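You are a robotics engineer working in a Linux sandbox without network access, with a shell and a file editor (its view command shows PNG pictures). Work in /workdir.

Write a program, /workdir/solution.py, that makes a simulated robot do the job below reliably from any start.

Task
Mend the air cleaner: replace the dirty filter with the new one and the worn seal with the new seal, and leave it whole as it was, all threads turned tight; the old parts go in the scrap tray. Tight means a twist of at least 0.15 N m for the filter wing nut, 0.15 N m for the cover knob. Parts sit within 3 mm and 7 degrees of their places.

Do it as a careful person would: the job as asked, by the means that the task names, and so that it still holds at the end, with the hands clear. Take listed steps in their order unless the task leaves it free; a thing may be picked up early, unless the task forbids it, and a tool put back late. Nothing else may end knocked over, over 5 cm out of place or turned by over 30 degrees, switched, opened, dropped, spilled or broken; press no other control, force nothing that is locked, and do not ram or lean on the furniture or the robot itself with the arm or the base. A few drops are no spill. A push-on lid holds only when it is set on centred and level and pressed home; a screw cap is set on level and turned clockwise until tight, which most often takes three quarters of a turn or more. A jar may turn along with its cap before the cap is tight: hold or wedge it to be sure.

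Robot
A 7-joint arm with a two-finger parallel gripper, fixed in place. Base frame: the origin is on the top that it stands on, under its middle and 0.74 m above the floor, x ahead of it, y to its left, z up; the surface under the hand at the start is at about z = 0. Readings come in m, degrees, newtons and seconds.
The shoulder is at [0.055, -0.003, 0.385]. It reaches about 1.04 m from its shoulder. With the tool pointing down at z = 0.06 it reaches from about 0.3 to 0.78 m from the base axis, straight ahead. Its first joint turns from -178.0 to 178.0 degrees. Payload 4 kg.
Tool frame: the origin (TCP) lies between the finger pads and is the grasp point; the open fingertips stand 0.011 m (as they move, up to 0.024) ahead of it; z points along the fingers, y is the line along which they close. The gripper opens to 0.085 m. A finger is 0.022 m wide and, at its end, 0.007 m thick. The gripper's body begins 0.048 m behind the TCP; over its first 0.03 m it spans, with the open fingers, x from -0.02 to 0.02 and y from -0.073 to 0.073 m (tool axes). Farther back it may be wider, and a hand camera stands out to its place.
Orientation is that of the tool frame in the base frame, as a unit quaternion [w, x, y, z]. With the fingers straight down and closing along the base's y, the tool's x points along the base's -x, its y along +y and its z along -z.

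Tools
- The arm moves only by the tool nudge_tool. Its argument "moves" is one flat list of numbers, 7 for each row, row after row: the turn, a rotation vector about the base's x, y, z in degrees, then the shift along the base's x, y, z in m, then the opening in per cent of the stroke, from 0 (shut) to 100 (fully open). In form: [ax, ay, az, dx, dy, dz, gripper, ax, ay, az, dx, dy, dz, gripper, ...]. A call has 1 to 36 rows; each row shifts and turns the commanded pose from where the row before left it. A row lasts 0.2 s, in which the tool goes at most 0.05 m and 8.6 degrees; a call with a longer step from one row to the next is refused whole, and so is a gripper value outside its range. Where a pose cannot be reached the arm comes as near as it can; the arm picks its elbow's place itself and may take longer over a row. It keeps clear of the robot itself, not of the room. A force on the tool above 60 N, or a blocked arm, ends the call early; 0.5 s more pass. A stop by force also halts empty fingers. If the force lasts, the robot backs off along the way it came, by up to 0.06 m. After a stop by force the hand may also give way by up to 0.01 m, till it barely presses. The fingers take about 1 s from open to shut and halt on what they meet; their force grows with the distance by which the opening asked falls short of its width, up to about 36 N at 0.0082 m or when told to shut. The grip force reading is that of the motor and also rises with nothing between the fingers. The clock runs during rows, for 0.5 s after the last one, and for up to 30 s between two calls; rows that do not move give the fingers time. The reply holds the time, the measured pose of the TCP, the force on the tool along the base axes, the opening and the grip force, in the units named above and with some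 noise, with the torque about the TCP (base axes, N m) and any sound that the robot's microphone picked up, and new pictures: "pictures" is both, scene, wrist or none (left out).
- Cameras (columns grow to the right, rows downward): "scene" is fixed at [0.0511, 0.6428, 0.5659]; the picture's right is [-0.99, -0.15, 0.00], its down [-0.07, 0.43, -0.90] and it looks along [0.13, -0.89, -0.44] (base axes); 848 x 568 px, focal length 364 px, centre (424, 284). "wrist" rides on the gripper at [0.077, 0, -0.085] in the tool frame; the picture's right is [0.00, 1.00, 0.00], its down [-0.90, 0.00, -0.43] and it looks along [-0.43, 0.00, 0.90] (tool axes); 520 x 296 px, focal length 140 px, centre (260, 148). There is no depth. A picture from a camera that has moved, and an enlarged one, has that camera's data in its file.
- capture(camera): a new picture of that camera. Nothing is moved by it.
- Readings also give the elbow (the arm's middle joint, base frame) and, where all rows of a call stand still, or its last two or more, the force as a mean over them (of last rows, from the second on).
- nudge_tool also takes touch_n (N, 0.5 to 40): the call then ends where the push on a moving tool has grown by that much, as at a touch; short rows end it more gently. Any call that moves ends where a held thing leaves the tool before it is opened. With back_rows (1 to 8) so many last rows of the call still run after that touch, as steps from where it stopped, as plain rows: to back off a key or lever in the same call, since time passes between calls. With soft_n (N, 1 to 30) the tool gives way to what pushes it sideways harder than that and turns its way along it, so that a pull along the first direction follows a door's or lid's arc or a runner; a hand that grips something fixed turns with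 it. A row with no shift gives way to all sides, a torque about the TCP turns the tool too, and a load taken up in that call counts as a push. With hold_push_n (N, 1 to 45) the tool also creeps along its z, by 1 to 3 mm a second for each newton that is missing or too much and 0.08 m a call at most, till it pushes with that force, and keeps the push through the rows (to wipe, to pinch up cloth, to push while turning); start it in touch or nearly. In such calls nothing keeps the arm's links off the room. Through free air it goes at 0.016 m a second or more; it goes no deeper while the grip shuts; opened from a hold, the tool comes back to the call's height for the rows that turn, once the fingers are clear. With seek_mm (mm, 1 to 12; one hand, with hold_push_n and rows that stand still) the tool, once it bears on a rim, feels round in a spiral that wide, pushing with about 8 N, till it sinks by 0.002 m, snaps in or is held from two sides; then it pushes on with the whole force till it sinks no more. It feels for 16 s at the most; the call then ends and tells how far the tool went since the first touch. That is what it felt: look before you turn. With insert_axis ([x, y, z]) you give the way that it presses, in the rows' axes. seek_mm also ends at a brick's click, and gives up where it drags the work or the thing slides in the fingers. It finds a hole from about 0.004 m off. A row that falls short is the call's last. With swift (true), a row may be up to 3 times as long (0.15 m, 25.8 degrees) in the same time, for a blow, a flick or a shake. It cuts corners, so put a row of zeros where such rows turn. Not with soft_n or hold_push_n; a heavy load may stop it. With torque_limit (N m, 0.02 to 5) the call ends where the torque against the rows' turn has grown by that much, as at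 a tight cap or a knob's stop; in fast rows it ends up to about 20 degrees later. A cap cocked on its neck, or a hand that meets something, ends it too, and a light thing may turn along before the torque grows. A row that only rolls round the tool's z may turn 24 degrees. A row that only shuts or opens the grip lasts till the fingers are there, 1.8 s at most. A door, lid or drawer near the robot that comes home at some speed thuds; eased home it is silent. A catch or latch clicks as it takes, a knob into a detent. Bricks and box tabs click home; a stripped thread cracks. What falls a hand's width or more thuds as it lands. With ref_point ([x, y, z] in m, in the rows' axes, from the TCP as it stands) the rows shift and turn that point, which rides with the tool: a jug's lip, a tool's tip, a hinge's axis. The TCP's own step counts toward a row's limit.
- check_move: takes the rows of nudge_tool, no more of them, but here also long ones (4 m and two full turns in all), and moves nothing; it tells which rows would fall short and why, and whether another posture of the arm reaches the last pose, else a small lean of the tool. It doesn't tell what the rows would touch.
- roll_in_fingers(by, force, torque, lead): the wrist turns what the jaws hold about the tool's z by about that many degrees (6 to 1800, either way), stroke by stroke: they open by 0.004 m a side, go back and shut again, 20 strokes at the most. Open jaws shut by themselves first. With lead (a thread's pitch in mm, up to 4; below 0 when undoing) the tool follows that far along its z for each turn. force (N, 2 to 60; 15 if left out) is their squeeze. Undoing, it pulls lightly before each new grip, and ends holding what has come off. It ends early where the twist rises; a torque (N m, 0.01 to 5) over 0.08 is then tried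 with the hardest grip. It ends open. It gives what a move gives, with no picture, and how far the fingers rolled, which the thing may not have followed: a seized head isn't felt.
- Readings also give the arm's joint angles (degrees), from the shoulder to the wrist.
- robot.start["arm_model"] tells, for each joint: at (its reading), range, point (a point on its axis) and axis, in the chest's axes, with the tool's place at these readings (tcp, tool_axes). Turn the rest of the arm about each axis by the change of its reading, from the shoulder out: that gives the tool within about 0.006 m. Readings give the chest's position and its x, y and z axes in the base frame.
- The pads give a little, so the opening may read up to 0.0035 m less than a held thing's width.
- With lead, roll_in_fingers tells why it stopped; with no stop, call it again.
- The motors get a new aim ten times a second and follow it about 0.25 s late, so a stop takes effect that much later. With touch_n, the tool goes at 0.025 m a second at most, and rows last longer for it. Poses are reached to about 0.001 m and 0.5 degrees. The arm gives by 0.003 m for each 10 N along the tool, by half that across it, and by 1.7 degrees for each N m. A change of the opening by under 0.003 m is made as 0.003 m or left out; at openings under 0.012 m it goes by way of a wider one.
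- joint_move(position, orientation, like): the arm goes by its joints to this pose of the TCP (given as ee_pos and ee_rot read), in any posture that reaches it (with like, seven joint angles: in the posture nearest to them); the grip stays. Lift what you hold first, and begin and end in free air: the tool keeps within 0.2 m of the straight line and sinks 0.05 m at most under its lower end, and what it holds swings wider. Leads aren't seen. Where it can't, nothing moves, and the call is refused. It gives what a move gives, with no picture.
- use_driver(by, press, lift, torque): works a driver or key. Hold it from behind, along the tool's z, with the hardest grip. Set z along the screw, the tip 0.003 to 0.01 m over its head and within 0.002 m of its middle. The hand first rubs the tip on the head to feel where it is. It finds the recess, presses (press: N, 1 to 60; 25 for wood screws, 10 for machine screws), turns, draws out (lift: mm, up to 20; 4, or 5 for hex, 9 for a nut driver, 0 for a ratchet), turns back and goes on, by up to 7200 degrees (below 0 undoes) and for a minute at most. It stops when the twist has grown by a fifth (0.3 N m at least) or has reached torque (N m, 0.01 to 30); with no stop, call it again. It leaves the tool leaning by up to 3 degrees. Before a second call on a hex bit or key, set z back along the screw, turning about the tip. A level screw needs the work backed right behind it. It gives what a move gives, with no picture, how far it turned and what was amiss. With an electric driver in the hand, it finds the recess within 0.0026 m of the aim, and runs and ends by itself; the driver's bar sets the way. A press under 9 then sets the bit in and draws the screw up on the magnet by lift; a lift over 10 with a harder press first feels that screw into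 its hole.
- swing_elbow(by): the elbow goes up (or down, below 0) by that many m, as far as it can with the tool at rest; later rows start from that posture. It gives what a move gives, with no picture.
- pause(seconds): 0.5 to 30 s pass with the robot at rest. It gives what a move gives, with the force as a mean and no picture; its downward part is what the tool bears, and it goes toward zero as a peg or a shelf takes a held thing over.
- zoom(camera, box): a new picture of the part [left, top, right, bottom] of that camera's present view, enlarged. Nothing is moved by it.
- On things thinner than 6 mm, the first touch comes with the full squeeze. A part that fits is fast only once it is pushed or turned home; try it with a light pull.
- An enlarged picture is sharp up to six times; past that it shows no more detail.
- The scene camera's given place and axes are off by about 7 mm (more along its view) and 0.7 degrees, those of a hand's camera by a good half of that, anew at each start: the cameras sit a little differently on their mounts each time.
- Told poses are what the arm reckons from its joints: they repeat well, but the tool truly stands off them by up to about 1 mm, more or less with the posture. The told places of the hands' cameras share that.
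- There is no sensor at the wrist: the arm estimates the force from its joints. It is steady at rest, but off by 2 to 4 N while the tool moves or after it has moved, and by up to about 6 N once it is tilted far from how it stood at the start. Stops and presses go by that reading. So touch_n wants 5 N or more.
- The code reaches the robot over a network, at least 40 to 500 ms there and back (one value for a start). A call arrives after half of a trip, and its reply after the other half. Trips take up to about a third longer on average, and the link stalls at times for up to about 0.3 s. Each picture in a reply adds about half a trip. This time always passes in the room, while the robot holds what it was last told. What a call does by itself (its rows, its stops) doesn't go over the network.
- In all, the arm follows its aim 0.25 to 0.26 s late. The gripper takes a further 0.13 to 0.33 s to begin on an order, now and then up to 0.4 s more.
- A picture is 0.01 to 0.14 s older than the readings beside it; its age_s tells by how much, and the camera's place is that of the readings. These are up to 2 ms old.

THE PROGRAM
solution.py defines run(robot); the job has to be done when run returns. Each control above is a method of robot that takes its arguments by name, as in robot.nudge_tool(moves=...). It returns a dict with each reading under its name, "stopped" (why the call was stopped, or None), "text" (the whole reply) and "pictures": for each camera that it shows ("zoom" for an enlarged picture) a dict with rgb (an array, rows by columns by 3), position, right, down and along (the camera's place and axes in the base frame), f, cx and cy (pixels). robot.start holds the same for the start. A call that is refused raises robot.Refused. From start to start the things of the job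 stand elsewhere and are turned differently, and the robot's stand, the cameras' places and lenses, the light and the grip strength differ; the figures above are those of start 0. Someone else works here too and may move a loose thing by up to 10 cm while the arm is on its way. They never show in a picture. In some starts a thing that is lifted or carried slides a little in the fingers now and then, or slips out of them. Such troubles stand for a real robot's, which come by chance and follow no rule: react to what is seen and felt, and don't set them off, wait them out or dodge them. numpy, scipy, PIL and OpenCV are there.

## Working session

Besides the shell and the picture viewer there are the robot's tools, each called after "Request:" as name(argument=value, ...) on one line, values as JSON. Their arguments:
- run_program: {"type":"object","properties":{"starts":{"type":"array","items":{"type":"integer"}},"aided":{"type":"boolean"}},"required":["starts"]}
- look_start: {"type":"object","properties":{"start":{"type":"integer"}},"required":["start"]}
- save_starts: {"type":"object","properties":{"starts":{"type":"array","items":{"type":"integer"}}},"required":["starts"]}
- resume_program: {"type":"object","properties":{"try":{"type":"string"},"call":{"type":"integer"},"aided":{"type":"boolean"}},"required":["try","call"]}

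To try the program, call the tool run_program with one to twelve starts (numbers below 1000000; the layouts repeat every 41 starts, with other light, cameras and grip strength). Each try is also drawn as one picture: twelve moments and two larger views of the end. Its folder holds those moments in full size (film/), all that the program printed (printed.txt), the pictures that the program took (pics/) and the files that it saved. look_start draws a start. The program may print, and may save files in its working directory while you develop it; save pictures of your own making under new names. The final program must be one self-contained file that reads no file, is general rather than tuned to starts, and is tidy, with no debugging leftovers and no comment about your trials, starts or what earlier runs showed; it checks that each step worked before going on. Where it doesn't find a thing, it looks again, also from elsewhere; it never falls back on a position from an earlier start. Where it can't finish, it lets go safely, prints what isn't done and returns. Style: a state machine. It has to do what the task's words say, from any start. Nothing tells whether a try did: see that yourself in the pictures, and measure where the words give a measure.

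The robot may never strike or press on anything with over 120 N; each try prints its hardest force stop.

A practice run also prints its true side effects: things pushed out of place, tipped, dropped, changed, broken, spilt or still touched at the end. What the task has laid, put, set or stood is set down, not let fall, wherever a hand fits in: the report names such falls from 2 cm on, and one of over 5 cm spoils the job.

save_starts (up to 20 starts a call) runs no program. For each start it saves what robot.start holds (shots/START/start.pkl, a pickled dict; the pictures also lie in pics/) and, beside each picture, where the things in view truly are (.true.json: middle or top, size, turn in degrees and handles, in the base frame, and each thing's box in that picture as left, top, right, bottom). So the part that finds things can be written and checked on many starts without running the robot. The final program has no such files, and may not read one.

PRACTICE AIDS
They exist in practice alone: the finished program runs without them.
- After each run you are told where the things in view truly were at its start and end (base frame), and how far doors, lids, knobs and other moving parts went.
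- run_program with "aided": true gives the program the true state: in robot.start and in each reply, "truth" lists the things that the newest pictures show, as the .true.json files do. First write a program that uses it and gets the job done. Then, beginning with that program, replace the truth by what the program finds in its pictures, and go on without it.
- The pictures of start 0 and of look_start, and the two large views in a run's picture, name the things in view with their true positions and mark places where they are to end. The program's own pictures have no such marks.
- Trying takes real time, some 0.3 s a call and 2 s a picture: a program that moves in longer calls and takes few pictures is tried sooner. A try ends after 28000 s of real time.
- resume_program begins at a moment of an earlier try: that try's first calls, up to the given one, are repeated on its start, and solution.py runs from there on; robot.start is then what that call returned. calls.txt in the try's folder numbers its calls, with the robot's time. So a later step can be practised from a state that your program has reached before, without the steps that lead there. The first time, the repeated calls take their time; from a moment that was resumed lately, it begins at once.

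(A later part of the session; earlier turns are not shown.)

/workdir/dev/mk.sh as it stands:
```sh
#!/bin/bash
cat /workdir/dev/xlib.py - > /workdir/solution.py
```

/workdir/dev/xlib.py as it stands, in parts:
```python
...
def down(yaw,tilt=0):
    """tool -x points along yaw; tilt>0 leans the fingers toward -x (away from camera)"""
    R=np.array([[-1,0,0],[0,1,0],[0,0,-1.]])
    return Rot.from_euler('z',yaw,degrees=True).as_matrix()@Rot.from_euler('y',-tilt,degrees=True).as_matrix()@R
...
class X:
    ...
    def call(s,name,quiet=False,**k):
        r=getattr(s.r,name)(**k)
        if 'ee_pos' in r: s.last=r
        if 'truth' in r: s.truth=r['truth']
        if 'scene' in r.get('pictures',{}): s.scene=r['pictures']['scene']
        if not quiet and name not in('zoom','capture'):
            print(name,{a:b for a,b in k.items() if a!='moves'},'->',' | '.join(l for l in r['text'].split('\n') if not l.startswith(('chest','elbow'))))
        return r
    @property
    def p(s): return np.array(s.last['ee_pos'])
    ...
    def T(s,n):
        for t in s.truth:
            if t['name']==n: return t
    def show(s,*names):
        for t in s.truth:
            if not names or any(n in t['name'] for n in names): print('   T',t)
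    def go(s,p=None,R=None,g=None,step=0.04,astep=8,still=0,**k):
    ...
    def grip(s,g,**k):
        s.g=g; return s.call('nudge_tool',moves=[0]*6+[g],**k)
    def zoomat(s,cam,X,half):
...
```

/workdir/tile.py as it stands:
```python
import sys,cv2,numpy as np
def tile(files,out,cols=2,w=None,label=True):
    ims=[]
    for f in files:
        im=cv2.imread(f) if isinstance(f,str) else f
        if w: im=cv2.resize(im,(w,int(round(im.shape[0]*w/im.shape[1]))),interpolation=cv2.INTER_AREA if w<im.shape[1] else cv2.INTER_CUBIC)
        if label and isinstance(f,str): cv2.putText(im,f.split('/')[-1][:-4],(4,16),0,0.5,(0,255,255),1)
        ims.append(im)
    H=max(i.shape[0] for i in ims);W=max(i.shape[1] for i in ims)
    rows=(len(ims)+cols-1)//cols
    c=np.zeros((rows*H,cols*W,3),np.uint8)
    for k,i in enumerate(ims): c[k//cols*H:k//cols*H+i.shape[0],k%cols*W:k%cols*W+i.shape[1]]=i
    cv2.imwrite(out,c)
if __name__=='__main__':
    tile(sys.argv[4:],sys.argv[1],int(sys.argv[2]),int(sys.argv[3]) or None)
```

```bash
cd /workdir; d=$(ls -d runs/* | tail -1); echo $d; cut -c1-260 $d/printed.txt; tail -3 $d/calls.txt; python3 tile.py view/a.jpg 3 520 $d/pics/*zoom.png
```

```text
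runs/007_start2
nudge_tool {} -> time: 224.8 | ee_pos: [0.4397, -0.3606, 0.2092] | ee_rot: [0.001, 0.344, 0.939, 0.0] | force: [-0.5, 0.4, 1.9] | torque: [-0.04, -0.27, -0.11] | width: 0.0288 | finger_force: 25.0 | joint angles: [-67.0, 47.7, -42.2, 85.6, 34.9, 60.2, 156.4] |
nudge_tool {} -> time: 227.0 | ee_pos: [0.4409, -0.3595, 0.0454] | ee_rot: [0.0, 0.34, 0.941, 0.001] | force: [0.9, -1.3, 2.1] | mean force: [0.92, -0.78, 1.63] | torque: [0.09, 0.04, -0.2] | width: 0.0288 | finger_force: 24.9 | joint angles: [-62.1, 62.2, -32
nudge_tool {'touch_n': 5, 'pictures': 'wrist'} -> time: 229.4 | ee_pos: [0.4415, -0.3599, 0.0321] | ee_rot: [0.0, 0.34, 0.941, 0.001] | force: [-0.8, 0.4, 3.4] | torque: [-0.07, -0.11, -0.18] | width: 0.0288 | finger_force: 24.7 | joint angles: [-61.7, 63.6, -
   T {'name': 'cover knob', 'centre': [0.442, -0.36, 0.012], 'size': [0.03, 0.03, 0.023], 'yaw': 95.0, 'tilt': 0, 'foot_top_z': [0.0, 0.023]}
nudge_tool {'pictures': 'wrist'} -> time: 230.6 | ee_pos: [0.4407, -0.3595, 0.032] | ee_rot: [0.0, 0.34, 0.941, 0.001] | force: [-0.9, -0.5, 1.9] | mean force: [-0.82, -0.32, 2.36] | torque: [0.03, -0.14, -0.2] | width: 0.0468 | finger_force: 0.0 | joint angle
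   T {'name': 'cover knob', 'centre': [0.441, -0.359, 0.012], 'size': [0.03, 0.03, 0.023], 'yaw': 95.0, 'tilt': 0, 'foot_top_z': [0.0, 0.023]}
nudge_tool {'pictures': 'wrist'} -> time: 231.7 | ee_pos: [0.4403, -0.3588, 0.0924] | ee_rot: [0.0, 0.34, 0.941, 0.001] | force: [0.0, -1.2, 3.9] | torque: [0.15, -0.1, -0.09] | width: 0.0468 | finger_force: 0.1 | joint angles: [-63.7, 57.6, -35.5, 89.4, 42.0,
nudge_tool {} -> time: 233.7 | ee_pos: [0.441, -0.3599, 0.2111] | ee_rot: [0.0, 0.34, 0.941, 0.001] | force: [-1.0, -1.8, 2.4] | torque: [0.32, -0.23, -0.16] | width: 0.0468 | finger_force: 0.0 | joint angles: [-66.8, 47.7, -42.1, 85.0, 34.5, 60.8, 157.2] | jo
nudge_tool {} -> time: 236.2 | ee_pos: [0.5018, -0.2245, 0.2013] | ee_rot: [-0.001, 0.499, 0.866, 0.002] | force: [-1.4, 0.8, 2.7] | mean force: [0.14, 1.21, 2.65] | torque: [-0.11, -0.41, -0.14] | width: 0.0598 | finger_force: 0.0 | joint angles: [-48.9, 43.7
nudge_tool {} -> time: 238.7 | ee_pos: [0.5016, -0.2252, 0.1386] | ee_rot: [-0.001, 0.499, 0.867, -0.002] | force: [1.7, -0.2, 2.9] | mean force: [1.09, 0.01, 2.54] | torque: [0.19, 0.09, -0.13] | width: 0.0598 | finger_force: 0.1 | joint angles: [-46.4, 49.1,
nudge_tool {'pictures': 'wrist'} -> time: 240.6 | ee_pos: [0.5017, -0.2253, 0.1388] | ee_rot: [-0.001, 0.499, 0.867, -0.002] | force: [1.4, -0.5, 3.0] | mean force: [1.54, -0.3, 3.05] | torque: [0.19, 0.04, -0.13] | width: 0.0392 | finger_force: 24.5 | joint a
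nudge_tool {} -> time: 242.9 | ee_pos: [0.5019, -0.2257, 0.1584] | ee_rot: [-0.001, 0.499, 0.867, -0.002] | force: [1.4, -0.9, -0.2] | mean force: [1.37, -0.89, -0.09] | torque: [0.22, 0.08, -0.23] | width: 0.0392 | finger_force: 24.5 | joint angles: [-47.1, 4
nudge_tool {'pictures': 'both'} -> time: 245.4 | ee_pos: [0.5018, -0.226, 0.2683] | ee_rot: [-0.001, 0.499, 0.867, -0.002] | force: [0.2, 0.3, 0.2] | mean force: [-0.02, 0.21, 0.8] | torque: [0.01, -0.04, -0.21] | width: 0.0392 | finger_force: 24.4 | joint ang
   T {'name': 'air cleaner cover', 'centre': [0.502, -0.226, 0.209], 'size': [0.099, 0.099, 0.098], 'yaw': -67.0, 'tilt': 0, 'foot_top_z': [0.16, 0.258]}
   T {'name': 'cover knob', 'centre': [0.441, -0.359, 0.012], 'size': [0.03, 0.03, 0.023], 'yaw': 95.0, 'tilt': 0, 'foot_top_z': [0.0, 0.023]}
nudge_tool {} -> time: 247.2 | ee_pos: [0.3295, -0.2394, 0.2688] | ee_rot: [0.002, 0.502, 0.865, 0.001] | force: [-1.7, 1.4, 0.2] | torque: [-0.26, -0.41, -0.08] | width: 0.0392 | finger_force: 24.3 | joint angles: [-75.0, 23.2, -43.7, 113.4, 20.4, 50.9, 140.5
nudge_tool {} -> time: 249.1 | ee_pos: [0.3298, -0.2397, 0.1196] | ee_rot: [0.0, 0.498, 0.867, -0.002] | force: [0.2, 0.7, 1.3] | mean force: [0.24, 0.55, 0.92] | torque: [-0.07, -0.03, -0.12] | width: 0.0392 | finger_force: 24.5 | joint angles: [-60.1, 39.8, 
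nudge_tool {'touch_n': 5, 'pictures': 'wrist'} -> time: 251.4 | ee_pos: [0.3303, -0.24, 0.1086] | ee_rot: [0.0, 0.498, 0.867, -0.002] | force: [1.2, -0.4, 4.0] | torque: [0.07, 0.22, -0.13] | width: 0.0392 | finger_force: 25.2 | joint angles: [-58.8, 41.3, -24
   T {'name': 'air cleaner cover', 'centre': [0.33, -0.24, 0.049], 'size': [0.099, 0.099, 0.098], 'yaw': -67.0, 'tilt': 0, 'foot_top_z': [0.0, 0.098]}
   T {'name': 'cover knob', 'centre': [0.441, -0.359, 0.012], 'size': [0.03, 0.03, 0.023], 'yaw': 95.0, 'tilt': 0, 'foot_top_z': [0.0, 0.023]}
nudge_tool {} -> time: 252.8 | ee_pos: [0.3304, -0.24, 0.1086] | ee_rot: [0.0, 0.498, 0.867, -0.002] | force: [1.2, -0.5, 3.1] | mean force: [1.26, -0.61, 3.17] | torque: [0.06, 0.09, -0.1] | width: 0.0598 | finger_force: 0.2 | joint angles: [-58.8, 41.3, -24.
nudge_tool {} -> time: 253.9 | ee_pos: [0.3303, -0.2394, 0.2289] | ee_rot: [0.001, 0.498, 0.867, -0.004] | force: [-1.1, 0.5, 2.2] | torque: [-0.13, -0.31, -0.36] | width: 0.0598 | finger_force: 0.0 | joint angles: [-71.5, 27.6, -40.7, 116.6, 25.9, 44.7, 135.4
nudge_tool {'pictures': 'both'} -> time: 255.9 | ee_pos: [0.5015, -0.2253, 0.1992] | ee_rot: [-0.002, 0.219, 0.976, 0.003] | force: [-1.7, 1.4, 2.4] | mean force: [-1.17, 0.94, 1.7] | torque: [-0.17, -0.51, 0.04] | width: 0.0598 | finger_force: 0.0 | joint ang
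   T {'name': 'air cleaner base', 'centre': [0.502, -0.225, 0.069], 'size': [0.16, 0.12, 0.137], 'yaw': -67.0, 'tilt': 0, 'foot_top_z': [0.0, 0.137]}
   T {'name': 'new seal', 'centre': [0.677, -0.317, 0.005], 'size': [0.046, 0.046, 0.01], 'yaw': -108.0, 'tilt': 0, 'foot_top_z': [0.0, 0.01]}
   T {'name': 'new filter', 'centre': [0.561, -0.43, 0.024], 'size': [0.058, 0.058, 0.048], 'yaw': -93.0, 'tilt': 0, 'foot_top_z': [0.0, 0.048]}
   T {'name': 'air cleaner cover', 'centre': [0.33, -0.24, 0.049], 'size': [0.099, 0.099, 0.098], 'yaw': -67.0, 'tilt': 0, 'foot_top_z': [0.0, 0.098]}
   T {'name': 'filter wing nut', 'centre': [0.502, -0.225, 0.096], 'size': [0.04, 0.019, 0.017], 'yaw': -67.0, 'tilt': 0, 'foot_top_z': [0.088, 0.105]}
   T {'name': 'cover knob', 'centre': [0.441, -0.359, 0.012], 'size': [0.03, 0.03, 0.023], 'yaw': 95.0, 'tilt': 0, 'foot_top_z': [0.0, 0.023]}
   T {'name': 'dirty filter', 'centre': [0.502, -0.225, 0.064], 'size': [0.058, 0.058, 0.048], 'yaw': -67.0, 'tilt': 0, 'foot_top_z': [0.04, 0.088]}
   T {'name': 'scrap tray', 'top': [0.361, -0.05, 0.004], 'size': [0.17, 0.12], 'yaw': -45.0}
   T {'name': 'scrap tray', 'centre': [0.361, -0.05, 0.015], 'size': [0.19, 0.14, 0.03], 'yaw': -45.0, 'tilt': 0, 'foot_top_z': [0.0, 0.03]}
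   T {'name': 'air cleaner leaflet', 'centre': [0.773, -0.054, 0.133], 'size': [0.42, 0.193, 0.265], 'yaw': -33.0, 'tilt': 0, 'foot_top_z': [0.0, 0.265]}
38 256.0 s zoom
39 256.2 s zoom
40 256.3 s zoom
```

View /workdir/view/a.jpg

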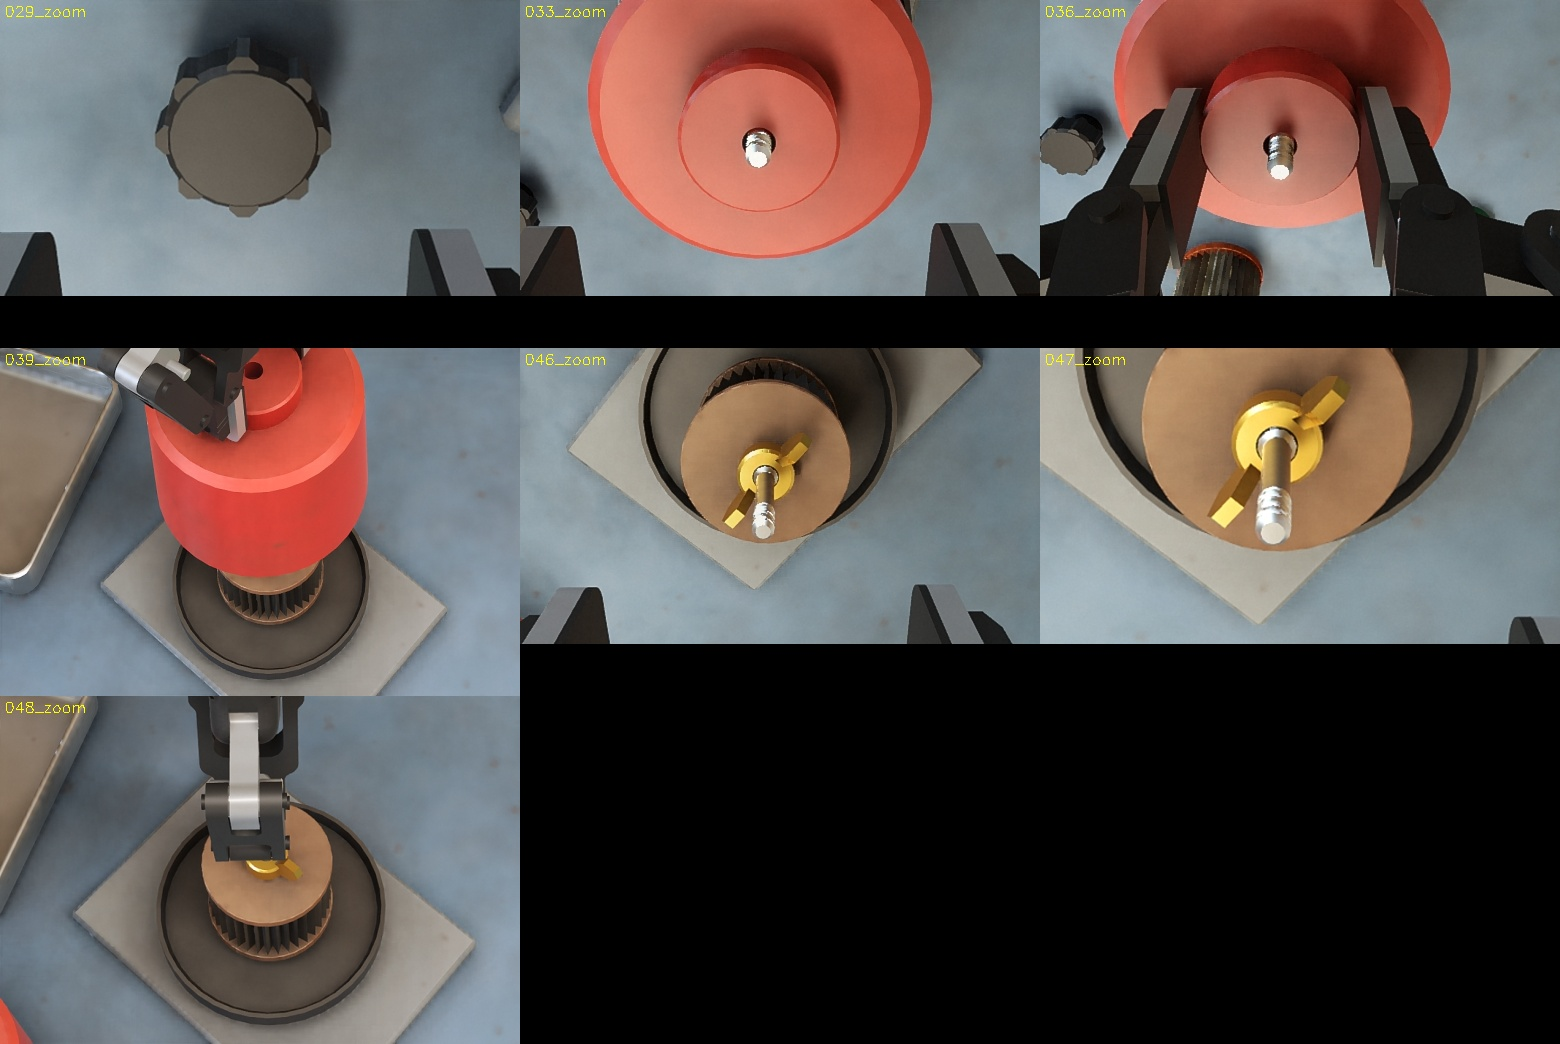

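```bash
cd /workdir; python3 - <<'E'
s=open('dev/xlib.py').read()
a=s.index("            print(name,{a:b"); b=s.index("        return r\n    @property")
s=s[:a]+'''            if 'ee_pos' in r:
                R=s.R; ex={a:b for a,b in r.items() if a not in ('text','time','ee_pos','ee_rot','force','mean force','torque','width','finger_force','joint angles','elbow','chest position','chest axes','truth','pictures') and not a.startswith('joints allow') and b is not None}
                print('%s %s t%.1f p%s yaw%.1f z%s F%s T%s w%.4f ff%.0f j3,7 %d %d'%(name[:5],{a:b for a,b in k.items() if a not in('moves','pictures','position','orientation','like')} or '',r['time'],r['ee_pos'],np.degrees(np.arctan2(-R[0,1],R[1,1])),np.round(R[:2,2],3),r.get('mean force',r['force']),r['torque'][2],r['width'],r['finger_force'],r['joint angles'][2],r['joint angles'][6]),ex or '')
            else: print(name,r['text'])
'''+s[b:]
s=s.replace("print('   T',t)","print('   T',t['name'],t.get('centre'),t['yaw'],t.get('tilt'),t.get('foot_top_z'),t['size'] if not names else '')")
s+='''    def rows(s,rows,**k): return s.call('nudge_tool',moves=[float(v) for row in rows for v in row],**k)
    def roll(s,deg,step=22.5,**k):
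        n=int(np.ceil(abs(deg)/step)); return s.rows([[0,0,deg/n,0,0,0,s.g]]*n,**k)
'''
open('dev/xlib.py','w').write(s)
E
dev/mk.sh <<'E'
def run(robot):
    x=X(robot); x.g=70
    c=np.array([0.502,-0.225,0])
    x.go(c+[0,0,0.20],down(-67))
    x.go(c+[0,0,0.20],down(-67))
    x.go(c+[0,0,0.114],down(-67),step=0.01,still=2,g=60)
    x.grip(0,pictures='wrist'); x.zoomat('wrist',c+[0,0,0.1],0.03); x.show('wing')
    for i in range(6):
        x.roll(180,pictures='wrist'); x.show('wing')
        x.grip(60)
        x.roll(-180)
        x.go(c+[0,0,0.114+(i+1)*0.000625],down(-67),still=2)
        x.grip(0)
    x.zoomat('wrist',c+[0,0,0.1],0.03)
E
```

```text
(no output)
```

Request:
resume_program(try="007_start2", call=37, aided=true)

```text
start 2: the program ran to its end; ended at 346 s after 36 calls; force stops 0; side effects: ac cover on the floor; ac wing is still touched; picture: runs/008_start2/film.png
truly, at the start (base frame, m): air cleaner base middle [0.502, -0.225, 0.069], turned -67.0 degrees; new seal middle [0.677, -0.317, 0.005], turned -108.0 degrees; new filter middle [0.561, -0.43, 0.024], turned -93.0 degrees; air cleaner cover middle [0.502, -0.225, 0.079], turned -67.0 degrees; cover knob middle [0.502, -0.225, 0.139], turned -67.0 degrees; scrap tray top [0.361, -0.05, 0.004], turned -45.0 degrees
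truly, at the end (base frame, m): air cleaner base middle [0.497, -0.225, 0.069], turned -63.0 degrees; new seal middle [0.677, -0.317, 0.005], turned -108.0 degrees; new filter middle [0.561, -0.43, 0.024], turned -93.0 degrees; filter wing nut middle [0.497, -0.225, 0.098], turned 36.0 degrees; cover knob middle [0.441, -0.359, 0.012], turned 95.0 degrees; dirty filter middle [0.497, -0.225, 0.064], turned -63.0 degrees; scrap tray top [0.361, -0.05, 0.004], turned -45.0 degrees; scrap tray middle [0.361, -0.05, 0.015], turned -45.0 degrees; air cleaner leaflet middle [0.773, -0.054, 0.133], turned -33.0 degrees
2277, 0.1149] yaw-66.9 z[-0.007 -0.   ] F[-3.46, -1.28, 2.28] T-0.27 w0.0187 ff25 j3,7 -31 110 
nudge  t309.4 p[0.5019, -0.2193, 0.1156] yaw26.4 z[0.008 0.008] F[0.6, 8.9, 2.8] T-0.11 w0.0187 ff25 j3,7 -104 175 {'out of reach, approached as far as the arm can': 'row 5 (row 5: joint 7 at its end (1 is at the shoulder); short by 0.002 m and 20.0 degrees)'}
   T filter wing nut [0.499, -0.221, 0.097] -153.0 0 [0.088, 0.106] 
nudge  t311.4 p[0.5019, -0.2192, 0.1156] yaw26.4 z[0.009 0.006] F[-1.31, 0.7, 1.63] T-0.1 w0.0508 ff0 j3,7 -104 175 
nudge  t315.3 p[0.5003, -0.2242, 0.116] yaw-153.9 z[-0.005  0.005] F[1.5, -2.0, 3.7] T-0.11 w0.0508 ff0 j3,7 -110 -3 
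nudge  t318.4 p[0.5025, -0.2254, 0.1157] yaw-67.2 z[0.001 0.002] F[0.82, 1.25, 2.15] T-0.19 w0.0508 ff0 j3,7 -97 82 
nudge  t320.3 p[0.5012, -0.2263, 0.1161] yaw-67.3 z[-0.002  0.001] F[-1.88, 0.88, 3.28] T-0.13 w0.0400 ff24 j3,7 -97 82 
nudge  t322.8 p[0.5033, -0.2206, 0.1161] yaw26.0 z[-0.    0.01] F[1.0, 6.7, 4.5] T-0.15 w0.0400 ff25 j3,7 -99 175 {'out of reach, approached as far as the arm can': 'row 5 (row 5: joint 7 at its end (1 is at the shoulder); short by 0.0 m and 20.0 degrees)'}
   T filter wing nut [0.498, -0.223, 0.097] -60.0 0 [0.089, 0.106] 
nudge  t324.4 p[0.5033, -0.2205, 0.1161] yaw26.1 z[-0.002  0.008] F[-0.03, -0.88, 2.09] T-0.11 w0.0511 ff0 j3,7 -98 175 
nudge  t327.8 p[0.5019, -0.2254, 0.1158] yaw-154.5 z[ 0.    -0.002] F[-0.8, 0.1, 2.5] T-0.13 w0.0511 ff0 j3,7 -11 41 
nudge  t330.9 p[0.5028, -0.2253, 0.1168] yaw-66.9 z[-0.004  0.001] F[-1.49, 0.69, 2.79] T-0.19 w0.0511 ff0 j3,7 -33 109 
nudge  t332.5 p[0.4999, -0.2271, 0.1165] yaw-67.0 z[-0.008 -0.002] F[-3.03, 0.4, 3.13] T-0.16 w0.0184 ff25 j3,7 -33 109 
nudge  t335.9 p[0.501, -0.2228, 0.1169] yaw26.6 z[-0.001 -0.002] F[2.6, 6.5, 3.3] T-0.33 w0.0184 ff24 j3,7 -99 175 {'out of reach, approached as far as the arm can': 'row 5 (row 5: joint 7 at its end (1 is at the shoulder); short by 0.002 m and 19.0 degrees)'}
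   T filter wing nut [0.497, -0.225, 0.098] 35.0 0 [0.089, 0.106] 
nudge  t337.7 p[0.501, -0.2229, 0.117] yaw26.7 z[ 0.    -0.002] F[0.78, 3.19, 1.59] T-0.23 w0.0515 ff0 j3,7 -99 175 
nudge  t341.0 p[0.5013, -0.2235, 0.1169] yaw-153.9 z[0.002 0.009] F[0.8, 1.1, 2.1] T-0.06 w0.0515 ff0 j3,7 -9 44 
nudge  t344.2 p[0.502, -0.2245, 0.1179] yaw-66.7 z[0. 0.] F[0.09, -0.24, 2.79] T-0.13 w0.0515 ff0 j3,7 -31 110 
nudge  t346.1 p[0.4988, -0.2271, 0.1179] yaw-66.6 z[-0.005 -0.004] F[-4.09, -2.83, 5.08] T-0.13 w0.0396 ff25 j3,7 -31 111
```

```bash
cd /workdir; d=$(ls -d runs/* | tail -1); echo $d; head -24 $d/printed.txt; tail -1 $d/calls.txt; python3 tile.py view/a.jpg 3 520 $d/pics/*zoom.png
```

```text
runs/008_start2
nudge  t258.5 p[0.5028, -0.2248, 0.2001] yaw-67.2 z[0.003 0.001] F[0.5, -1.7, 1.8] T-0.13 w0.0598 ff0 j3,7 -33 116 
nudge  t259.2 p[0.5015, -0.2255, 0.2002] yaw-67.2 z[ 0.002 -0.001] F[0.7, 0.5, 2.0] T-0.11 w0.0598 ff0 j3,7 -33 116 
nudge  t262.0 p[0.5021, -0.2239, 0.1133] yaw-66.7 z[0.001 0.002] F[-1.72, -0.71, 2.85] T-0.23 w0.0515 ff0 j3,7 -28 112 
nudge  t263.6 p[0.5014, -0.2242, 0.1132] yaw-66.7 z[0. 0.] F[-2.2, -1.1, 2.94] T-0.26 w0.0187 ff25 j3,7 -28 112 
   T filter wing nut [0.502, -0.225, 0.096] -67.0 0 [0.088, 0.105] 
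nudge  t268.4 p[0.503, -0.2186, 0.1136] yaw26.8 z[0.006 0.008] F[2.7, 8.6, 4.1] T-0.11 w0.0173 ff25 j3,7 -102 175 {'out of reach, approached as far as the arm can': 'row 5 (row 5: joint 7 at its end (1 is at the shoulder); short by 0.002 m and 19.0 degrees)'}
   T filter wing nut [0.504, -0.218, 0.096] 4.0 0 [0.088, 0.105] 
nudge  t270.4 p[0.503, -0.2186, 0.1136] yaw26.8 z[0.006 0.008] F[-0.16, 0.63, 2.53] T-0.11 w0.0508 ff0 j3,7 -102 175 
nudge  t274.4 p[0.5003, -0.2239, 0.1127] yaw-154.0 z[-0.    0.01] F[1.1, 0.8, 3.2] T-0.07 w0.0508 ff0 j3,7 -107 -4 
nudge  t277.6 p[0.5029, -0.2249, 0.115] yaw-66.8 z[0.007 0.003] F[0.29, 0.74, 1.98] T-0.12 w0.0508 ff0 j3,7 -97 82 
nudge  t279.1 p[0.504, -0.2249, 0.1158] yaw-66.9 z[ 0.011 -0.002] F[3.8, 0.23, 2.78] T-0.13 w0.0176 ff25 j3,7 -97 82 
nudge  t281.5 p[0.5024, -0.2223, 0.1161] yaw25.5 z[0.001 0.013] F[-3.3, 6.4, 3.0] T-0.25 w0.0176 ff25 j3,7 -98 175 {'out of reach, approached as far as the arm can': 'row 5 (row 5: joint 7 at its end (1 is at the shoulder); short by 0.0 m and 20.0 degrees)'}
   T filter wing nut [0.495, -0.225, 0.096] 46.0 0 [0.088, 0.105] 
nudge  t283.4 p[0.5023, -0.2223, 0.1161] yaw25.5 z[0.001 0.013] F[-1.2, 1.77, 0.49] T-0.19 w0.0515 ff0 j3,7 -98 175 
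nudge  t286.5 p[0.5026, -0.2246, 0.1149] yaw-154.8 z[-0.001 -0.006] F[0.4, 0.3, 2.3] T-0.13 w0.0515 ff0 j3,7 -9 42 
nudge  t289.7 p[0.5015, -0.225, 0.115] yaw-66.7 z[0.002 0.003] F[-0.31, 1.51, 2.65] T-0.17 w0.0515 ff0 j3,7 -32 110 
nudge  t291.6 p[0.4965, -0.2273, 0.1149] yaw-66.9 z[-0.009 -0.006] F[-6.11, -1.63, 3.95] T-0.23 w0.0400 ff25 j3,7 -31 109 
nudge  t295.2 p[0.4985, -0.2236, 0.1151] yaw26.5 z[-0.003 -0.005] F[-1.9, -1.6, 3.3] T-0.22 w0.0400 ff25 j3,7 -95 175 {'out of reach, approached as far as the arm can': 'row 5 (row 5: joint 7 at its end (1 is at the shoulder); short by 0.002 m and 19.0 degrees)'}
   T filter wing nut [0.496, -0.225, 0.097] 114.0 0 [0.088, 0.105] 
nudge  t296.4 p[0.4999, -0.2229, 0.1149] yaw26.5 z[-0.003 -0.005] F[0.59, -1.12, 2.68] T-0.24 w0.0511 ff0 j3,7 -95 175 
nudge  t299.6 p[0.5001, -0.2228, 0.1153] yaw-153.6 z[-0.    0.01] F[0.0, 0.1, 2.0] T-0.11 w0.0511 ff0 j3,7 -10 44 
nudge  t302.7 p[0.5022, -0.2252, 0.1159] yaw-66.7 z[ 0.004 -0.001] F[-0.44, -1.09, 1.31] T-0.24 w0.0511 ff0 j3,7 -31 110 
nudge  t304.3 p[0.4976, -0.2277, 0.1149] yaw-66.9 z[-0.007 -0.   ] F[-3.46, -1.28, 2.28] T-0.27 w0.0187 ff25 j3,7 -31 110 
nudge  t309.4 p[0.5019, -0.2193, 0.1156] yaw26.4 z[0.008 0.008] F[0.6, 8.9, 2.8] T-0.11 w0.0187 ff25 j3,7 -104 175 {'out of reach, approached as far as the arm can': 'row 5 (row 5: joint 7 at its end (1 is at the shoulder); short by 0.002 m and 20.0 degrees)'}
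73 346.2 s zoom
```

```bash
cd /workdir; d=runs/008_start2; ls $d/film; python3 tile.py view/a.jpg 4 424 $d/film/*.png
```

```text
00_130s.png
01_201s.png
02_221s.png
03_234s.png
04_247s.png
05_257s.png
06_270s.png
07_287s.png
08_303s.png
09_320s.png
10_338s.png
11_346s.png
```

View /workdir/view/a.jpg

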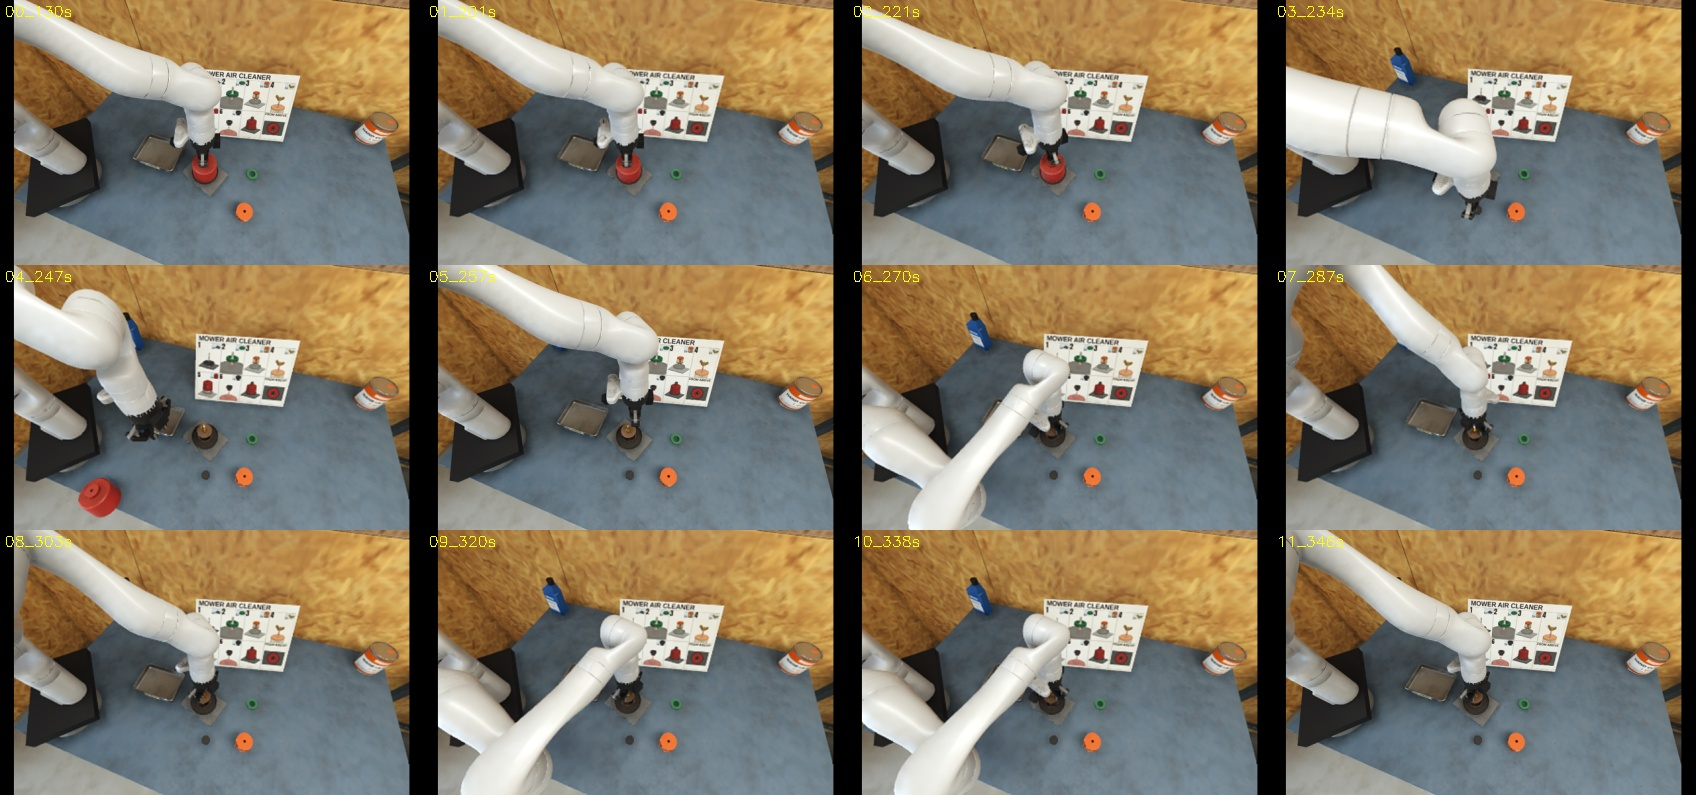

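```bash
cd /workdir; ls runs/007_start2/film; sed -n 24,40p runs/007_start2/calls.txt | tr '\n' ';'; echo; sed -n 24,40p runs/008_start2/calls.txt | tr '\n' ';'; python3 tile.py view/a.jpg 2 800 runs/008_start2/film/04*.png runs/007_start2/film/*24[5-9]s.png
```

```text
00_130s.png
01_201s.png
02_201s.png
03_221s.png
04_221s.png
05_234s.png
06_234s.png
07_245s.png
08_245s.png
09_256s.png
10_256s.png
11_256s.png
24 236.2 s nudge_tool;25 236.3 s zoom;26 238.7 s nudge_tool;27 240.6 s nudge_tool;28 240.7 s zoom;29 242.9 s nudge_tool;30 245.4 s nudge_tool;31 245.6 s zoom;32 247.2 s nudge_tool;33 249.1 s nudge_tool;34 251.4 s nudge_tool;35 252.8 s nudge_tool;36 253.9 s nudge_tool;37 255.9 s nudge_tool;38 256.0 s zoom;39 256.2 s zoom;40 256.3 s zoom;
24 235.5 s nudge_tool;25 235.6 s zoom;26 238.7 s nudge_tool;27 240.6 s nudge_tool;28 240.7 s zoom;29 242.9 s nudge_tool;30 245.4 s nudge_tool;31 245.6 s zoom;32 246.9 s nudge_tool;33 248.9 s nudge_tool;34 251.7 s nudge_tool;35 253.4 s nudge_tool;36 254.6 s nudge_tool;37 256.6 s nudge_tool;38 258.5 s nudge_tool;39 259.2 s nudge_tool;40 262.0 s nudge_tool;
```

View /workdir/view/a.jpg

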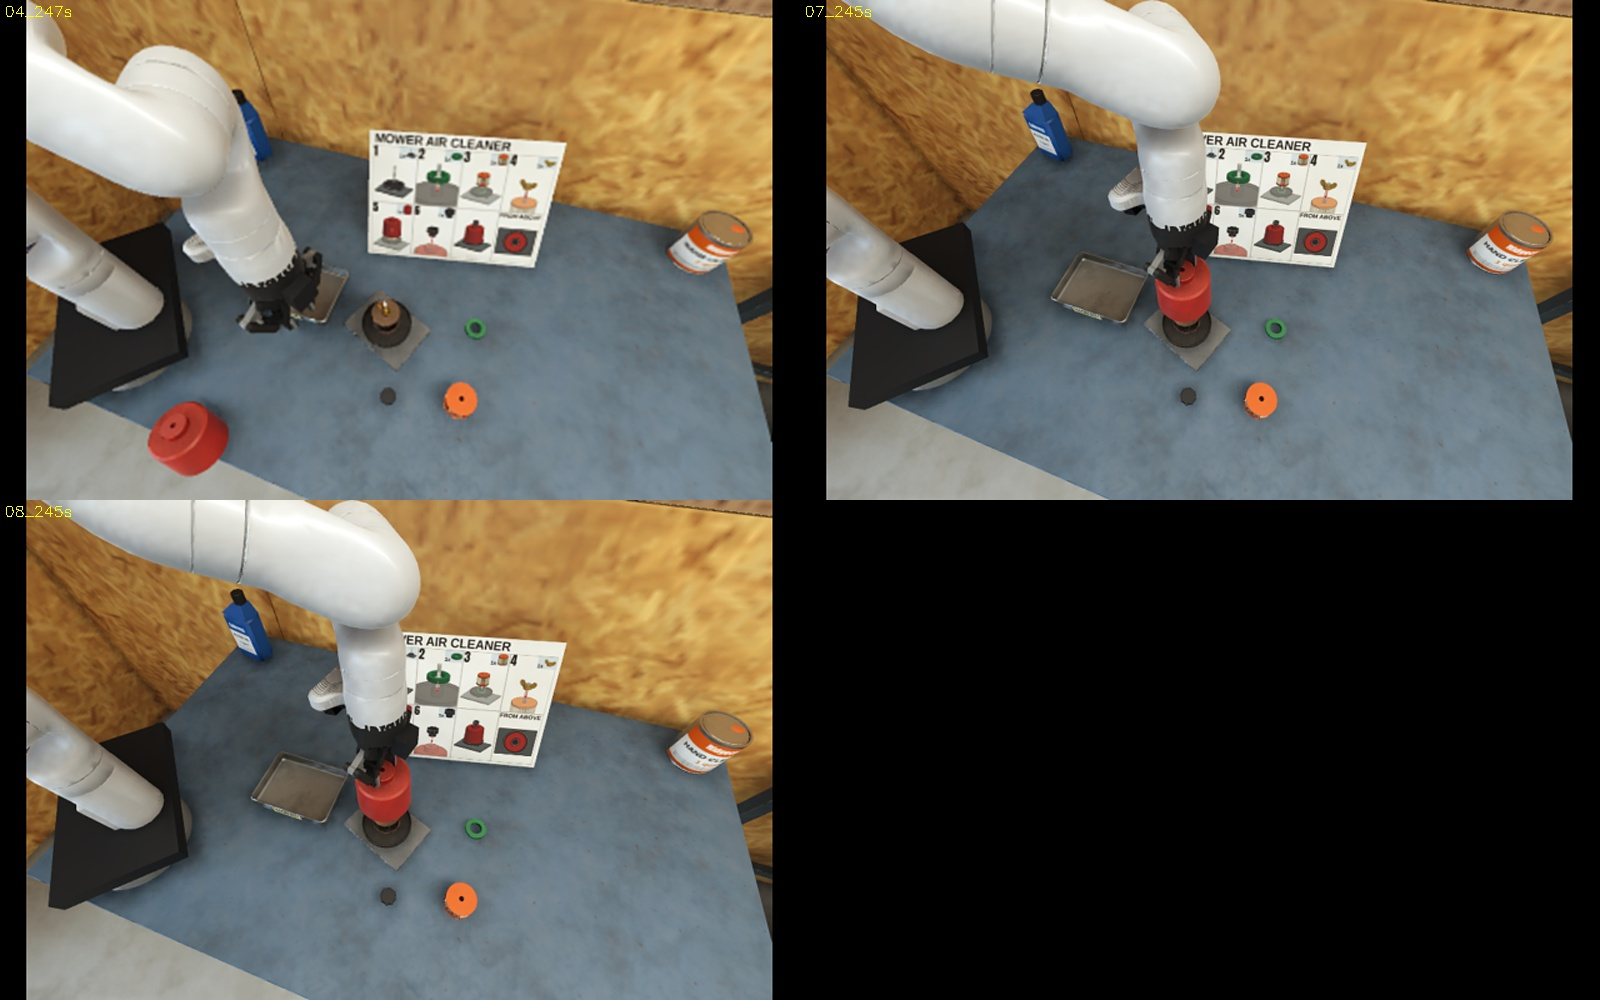

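```bash
cd /workdir; dev/mk.sh <<'E'
def run(robot):
    x=X(robot); x.g=0
    def rep(tag):
        x.call('capture',camera='wrist')
        t=x.T('air cleaner cover')
        print('  ',tag,'rel',None if t is None else (np.array(t['centre'])-x.p,t['tilt'],t['yaw']),x.last['width'],x.last['stopped'])
        return t is not None and x.last['width']>0.03 and not x.last['stopped']
    rep('start')
    for step in (0.01,0.02,0.035,0.049):
        for p in ([0.33,-0.24,0.268],[0.502,-0.225,0.268],[0.502,-0.4,0.268],[0.502,-0.225,0.268]):
            x.go(p,down(-60),step=step,quiet=True)
            if not rep(step): return
E
```

```text
(no output)
```

Request:
resume_program(try="007_start2", call=31, aided=true)

```text
start 2: the program ran to its end; ended at 288 s after 33 calls; force stops 0; side effects: ac cover is still touched; picture: runs/009_start2/film.png
truly, at the start (base frame, m): air cleaner base middle [0.502, -0.225, 0.069], turned -67.0 degrees; new seal middle [0.677, -0.317, 0.005], turned -108.0 degrees; new filter middle [0.561, -0.43, 0.024], turned -93.0 degrees; air cleaner cover middle [0.502, -0.225, 0.079], turned -67.0 degrees; cover knob middle [0.502, -0.225, 0.139], turned -67.0 degrees; scrap tray top [0.361, -0.05, 0.004], turned -45.0 degrees
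truly, at the end (base frame, m): air cleaner base middle [0.502, -0.225, 0.069], turned -67.0 degrees; new seal middle [0.677, -0.317, 0.005], turned -108.0 degrees; new filter middle [0.561, -0.43, 0.024], turned -93.0 degrees; air cleaner cover middle [0.501, -0.227, 0.208], turned -67.0 degrees; cover knob middle [0.441, -0.359, 0.012], turned 95.0 degrees; dirty filter middle [0.502, -0.225, 0.064], turned -67.0 degrees; scrap tray top [0.361, -0.05, 0.004], turned -45.0 degrees; scrap tray middle [0.361, -0.05, 0.015], turned -45.0 degrees; air cleaner leaflet middle [0.773, -0.054, 0.133], turned -33.0 degrees
   start rel (array([ 0.0003, -0.0004, -0.0594]), 0, -67.0) 0.0392 None
   0.01 rel (array([ 0.0001, -0.0006, -0.0594]), 0, -68.0) 0.0392 None
   0.01 rel (array([ 0.0008, -0.0005, -0.0592]), 1, -67.0) 0.0392 None
   0.01 rel (array([-0.0002, -0.0009, -0.0592]), 0, -67.0) 0.0392 None
   0.01 rel (array([ 0.0003,  0.    , -0.0597]), 0, -67.0) 0.0392 None
   0.02 rel (array([ 0.0002, -0.0004, -0.0593]), 0, -68.0) 0.0392 None
   0.02 rel (array([-0.0001, -0.0001, -0.0601]), 0, -67.0) 0.0392 None
   0.02 rel (array([-0.0003, -0.0007, -0.0602]), 0, -68.0) 0.0392 None
   0.02 rel (array([ 0.    , -0.0003, -0.0593]), 0, -67.0) 0.0392 None
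   0.035 rel (array([-0.0002, -0.0004, -0.0594]), 0, -67.0) 0.0392 None
   0.035 rel (array([ 0.0005,  0.0001, -0.0592]), 0, -67.0) 0.0392 None
   0.035 rel (array([ 0.0003,  0.    , -0.0597]), 0, -67.0) 0.0392 None
   0.035 rel (array([-0.0002, -0.0004, -0.0598]), 0, -68.0) 0.0392 None
   0.049 rel (array([-0.0004, -0.0001, -0.0601]), 0, -67.0) 0.0392 None
   0.049 rel (array([ 0.0001,  0.0001, -0.0599]), 0, -67.0) 0.0392 None
   0.049 rel (array([ 0.0004,  0.0002, -0.0596]), 0, -67.0) 0.0392 None
   0.049 rel (array([-0.0001, -0.0001, -0.0596]), 0, -67.0) 0.0392 None
```

```bash
cd /workdir; cat >> dev/xlib.py <<'E'
    def jm(s,p,R,like=None,**k):
        q=Rot.from_matrix(R).as_quat(); a=dict(position=[float(v) for v in p],orientation=[float(v) for v in (q[3],*q[:3])])
        if like is not None: a['like']=[float(v) for v in like]
        r=s.call('joint_move',**a,**k); print('     q',r['joint angles']); return r
E
dev/mk.sh <<'E'
def run(robot):
    x=X(robot); x.g=100
    c=np.array([0.502,-0.225,0])
    x.jm(c+[0,0,0.25],down(153),like=[-27,35,0,90,0,55,0])
    x.roll(-160); print(x.last['joint angles'])
    for i in range(2):
        x.roll(320); print(x.last['joint angles'])
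        x.roll(-320); print(x.last['joint angles'])
    x.roll(70)
    for i in range(2):
        x.roll(180); print(x.last['joint angles'])
        x.roll(-180); print(x.last['joint angles'])
    for i in range(8):
        x.roll(22.5)
    x.roll(-90)
    cam=x.scene['position']
    P=np.array([0.66,-0.3,0.3]); 
    v=P+[-0.07,0.035,0]-cam; v/=np.linalg.norm(v)
    z=np.cross(v,[0,0,1]); z/=np.linalg.norm(z)
    if z[0]<0: z=-z
    for sgn in (1,):
        y=sgn*v; R=np.c_[np.cross(y,z),y,z]
        if R[2,0]<0: R=R@np.diag([-1,-1,1])
        x.jm(P,R,like=[-27,35,0,90,0,0,0])
        x.grip(54)
        x.zoomat('scene',P-0.08*z,0.12)
        print(x.p,x.R.tolist())
        R=R@Rot.from_euler('z',90,degrees=True).as_matrix()
        x.jm(P,R,like=x.last['joint angles'])
        x.zoomat('scene',P-0.08*z,0.12)
        print(x.p,x.R.tolist())
E
```

```text
(no output)
```

Request:
run_program(starts=[2], aided=true)

```text
start 2: the program ran to its end; ended at 66 s after 25 calls; force stops 0; side effects: none; picture: runs/010_start2/film.png
truly, at the start (base frame, m): air cleaner base middle [0.502, -0.225, 0.069], turned -67.0 degrees; new seal middle [0.677, -0.317, 0.005], turned -108.0 degrees; new filter middle [0.561, -0.43, 0.024], turned -93.0 degrees; air cleaner cover middle [0.502, -0.225, 0.079], turned -67.0 degrees; cover knob middle [0.502, -0.225, 0.139], turned -67.0 degrees; scrap tray top [0.361, -0.05, 0.004], turned -45.0 degrees
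truly, at the end (base frame, m): air cleaner base middle [0.502, -0.225, 0.069], turned -67.0 degrees; new seal middle [0.677, -0.317, 0.005], turned -108.0 degrees; new filter middle [0.561, -0.43, 0.024], turned -93.0 degrees; air cleaner cover middle [0.502, -0.225, 0.079], turned -67.0 degrees; cover knob middle [0.502, -0.225, 0.139], turned -67.0 degrees; scrap tray top [0.361, -0.05, 0.004], turned -45.0 degrees; air cleaner leaflet middle [0.773, -0.054, 0.133], turned -33.0 degrees
 yaw-117.1 z[0. 0.] F[0.3, 1.8, 2.2] T0.01 w0.0853 ff0 j3,7 -70 48 
[-62.6, 54.5, -70.6, 88.4, 52.6, 75.3, 48.4]
nudge  t38.0 p[0.5023, -0.2245, 0.2507] yaw62.9 z[0.006 0.001] F[0.7, -0.3, 1.8] T-0.12 w0.0853 ff0 j3,7 64 -52 
[8.9, 47.0, 64.8, 91.5, -44.7, 70.7, -52.6]
nudge  t40.9 p[0.5023, -0.2258, 0.2496] yaw-117.0 z[ 0.004 -0.002] F[-1.4, 1.2, 2.7] T-0.06 w0.0853 ff0 j3,7 -70 48 
[-62.8, 54.5, -70.8, 88.6, 52.8, 75.1, 48.3]
nudge  t43.8 p[0.5023, -0.2247, 0.2496] yaw63.1 z[-0.001 -0.003] F[0.1, -1.5, 2.8] T-0.16 w0.0853 ff0 j3,7 64 -52 
[9.1, 47.0, 64.7, 91.5, -44.4, 70.5, -52.7]
nudge  t44.7 p[0.5021, -0.2251, 0.25] yaw85.5 z[-0.003  0.   ] F[-0.5, 0.1, 3.0] T-0.17 w0.0853 ff0 j3,7 47 -40 
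nudge  t45.5 p[0.5024, -0.2248, 0.2497] yaw108.3 z[-0.005 -0.004] F[-0.4, 0.1, 0.6] T-0.18 w0.0853 ff0 j3,7 30 -27 
nudge  t46.4 p[0.5021, -0.2247, 0.2504] yaw130.7 z[-0.002  0.001] F[-0.6, 0.5, 1.4] T-0.1 w0.0853 ff0 j3,7 13 -14 
nudge  t47.2 p[0.5021, -0.2252, 0.2501] yaw153.3 z[-0.004  0.001] F[0.3, -1.5, 2.0] T-0.08 w0.0853 ff0 j3,7 -4 -2 
nudge  t48.3 p[0.502, -0.2258, 0.2501] yaw175.5 z[0.    0.002] F[0.1, -0.6, 2.5] T-0.14 w0.0853 ff0 j3,7 -22 10 
nudge  t49.1 p[0.5024, -0.2248, 0.25] yaw-161.7 z[0.002 0.   ] F[-1.1, 1.8, 3.1] T-0.06 w0.0853 ff0 j3,7 -38 22 
nudge  t49.9 p[0.5021, -0.2254, 0.25] yaw-139.3 z[0. 0.] F[0.4, 0.6, 3.2] T-0.11 w0.0853 ff0 j3,7 -55 35 
nudge  t50.8 p[0.5026, -0.225, 0.2505] yaw-116.8 z[0.002 0.001] F[0.2, 1.4, 2.3] T-0.03 w0.0853 ff0 j3,7 -70 48 
nudge  t53.1 p[0.5011, -0.2258, 0.2497] yaw153.0 z[-0.001  0.002] F[1.6, -0.2, 5.0] T-0.14 w0.0853 ff0 j3,7 -4 -2 
joint  t61.0 p[0.6602, -0.2996, 0.3001] yaw141.5 z[ 0.778 -0.628] F[-2.0, 1.8, 3.0] T0.06 w0.0853 ff0 j3,7 56 6 
     q [21.7, 74.2, 56.4, 120.5, -24.4, -63.1, 6.6]
nudge  t62.6 p[0.6602, -0.2996, 0.3001] yaw141.2 z[ 0.778 -0.629] F[-2.0, 1.82, 3.05] T0.05 w0.0464 ff0 j3,7 56 6 
[ 0.6602 -0.2996  0.3001] [[0.5142756503396295, -0.36174053660274347, 0.7776016587212957], [0.63391252486681, -0.4503604436599142, -0.6287530370530477], [0.577646489026582, 0.8162838078541094, -0.0022975531459266674]]
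joint  t65.8 p[0.66, -0.3003, 0.2999] yaw140.8 z[ 0.775 -0.632] F[-0.4, 1.3, 1.5] T-0.02 w0.0464 ff0 j3,7 8 -40 
     q [-10.3, 57.1, 8.4, 119.2, -24.2, -83.5, -40.1]
[ 0.66   -0.3003  0.2999] [[-0.36437925667932725, -0.5162470663003608, 0.7750591744106328], [-0.44841442604574816, -0.6321728643417251, -0.6318876261678501], [0.8161815115621542, -0.5777944583727412, -0.0011419535311985056]]
```

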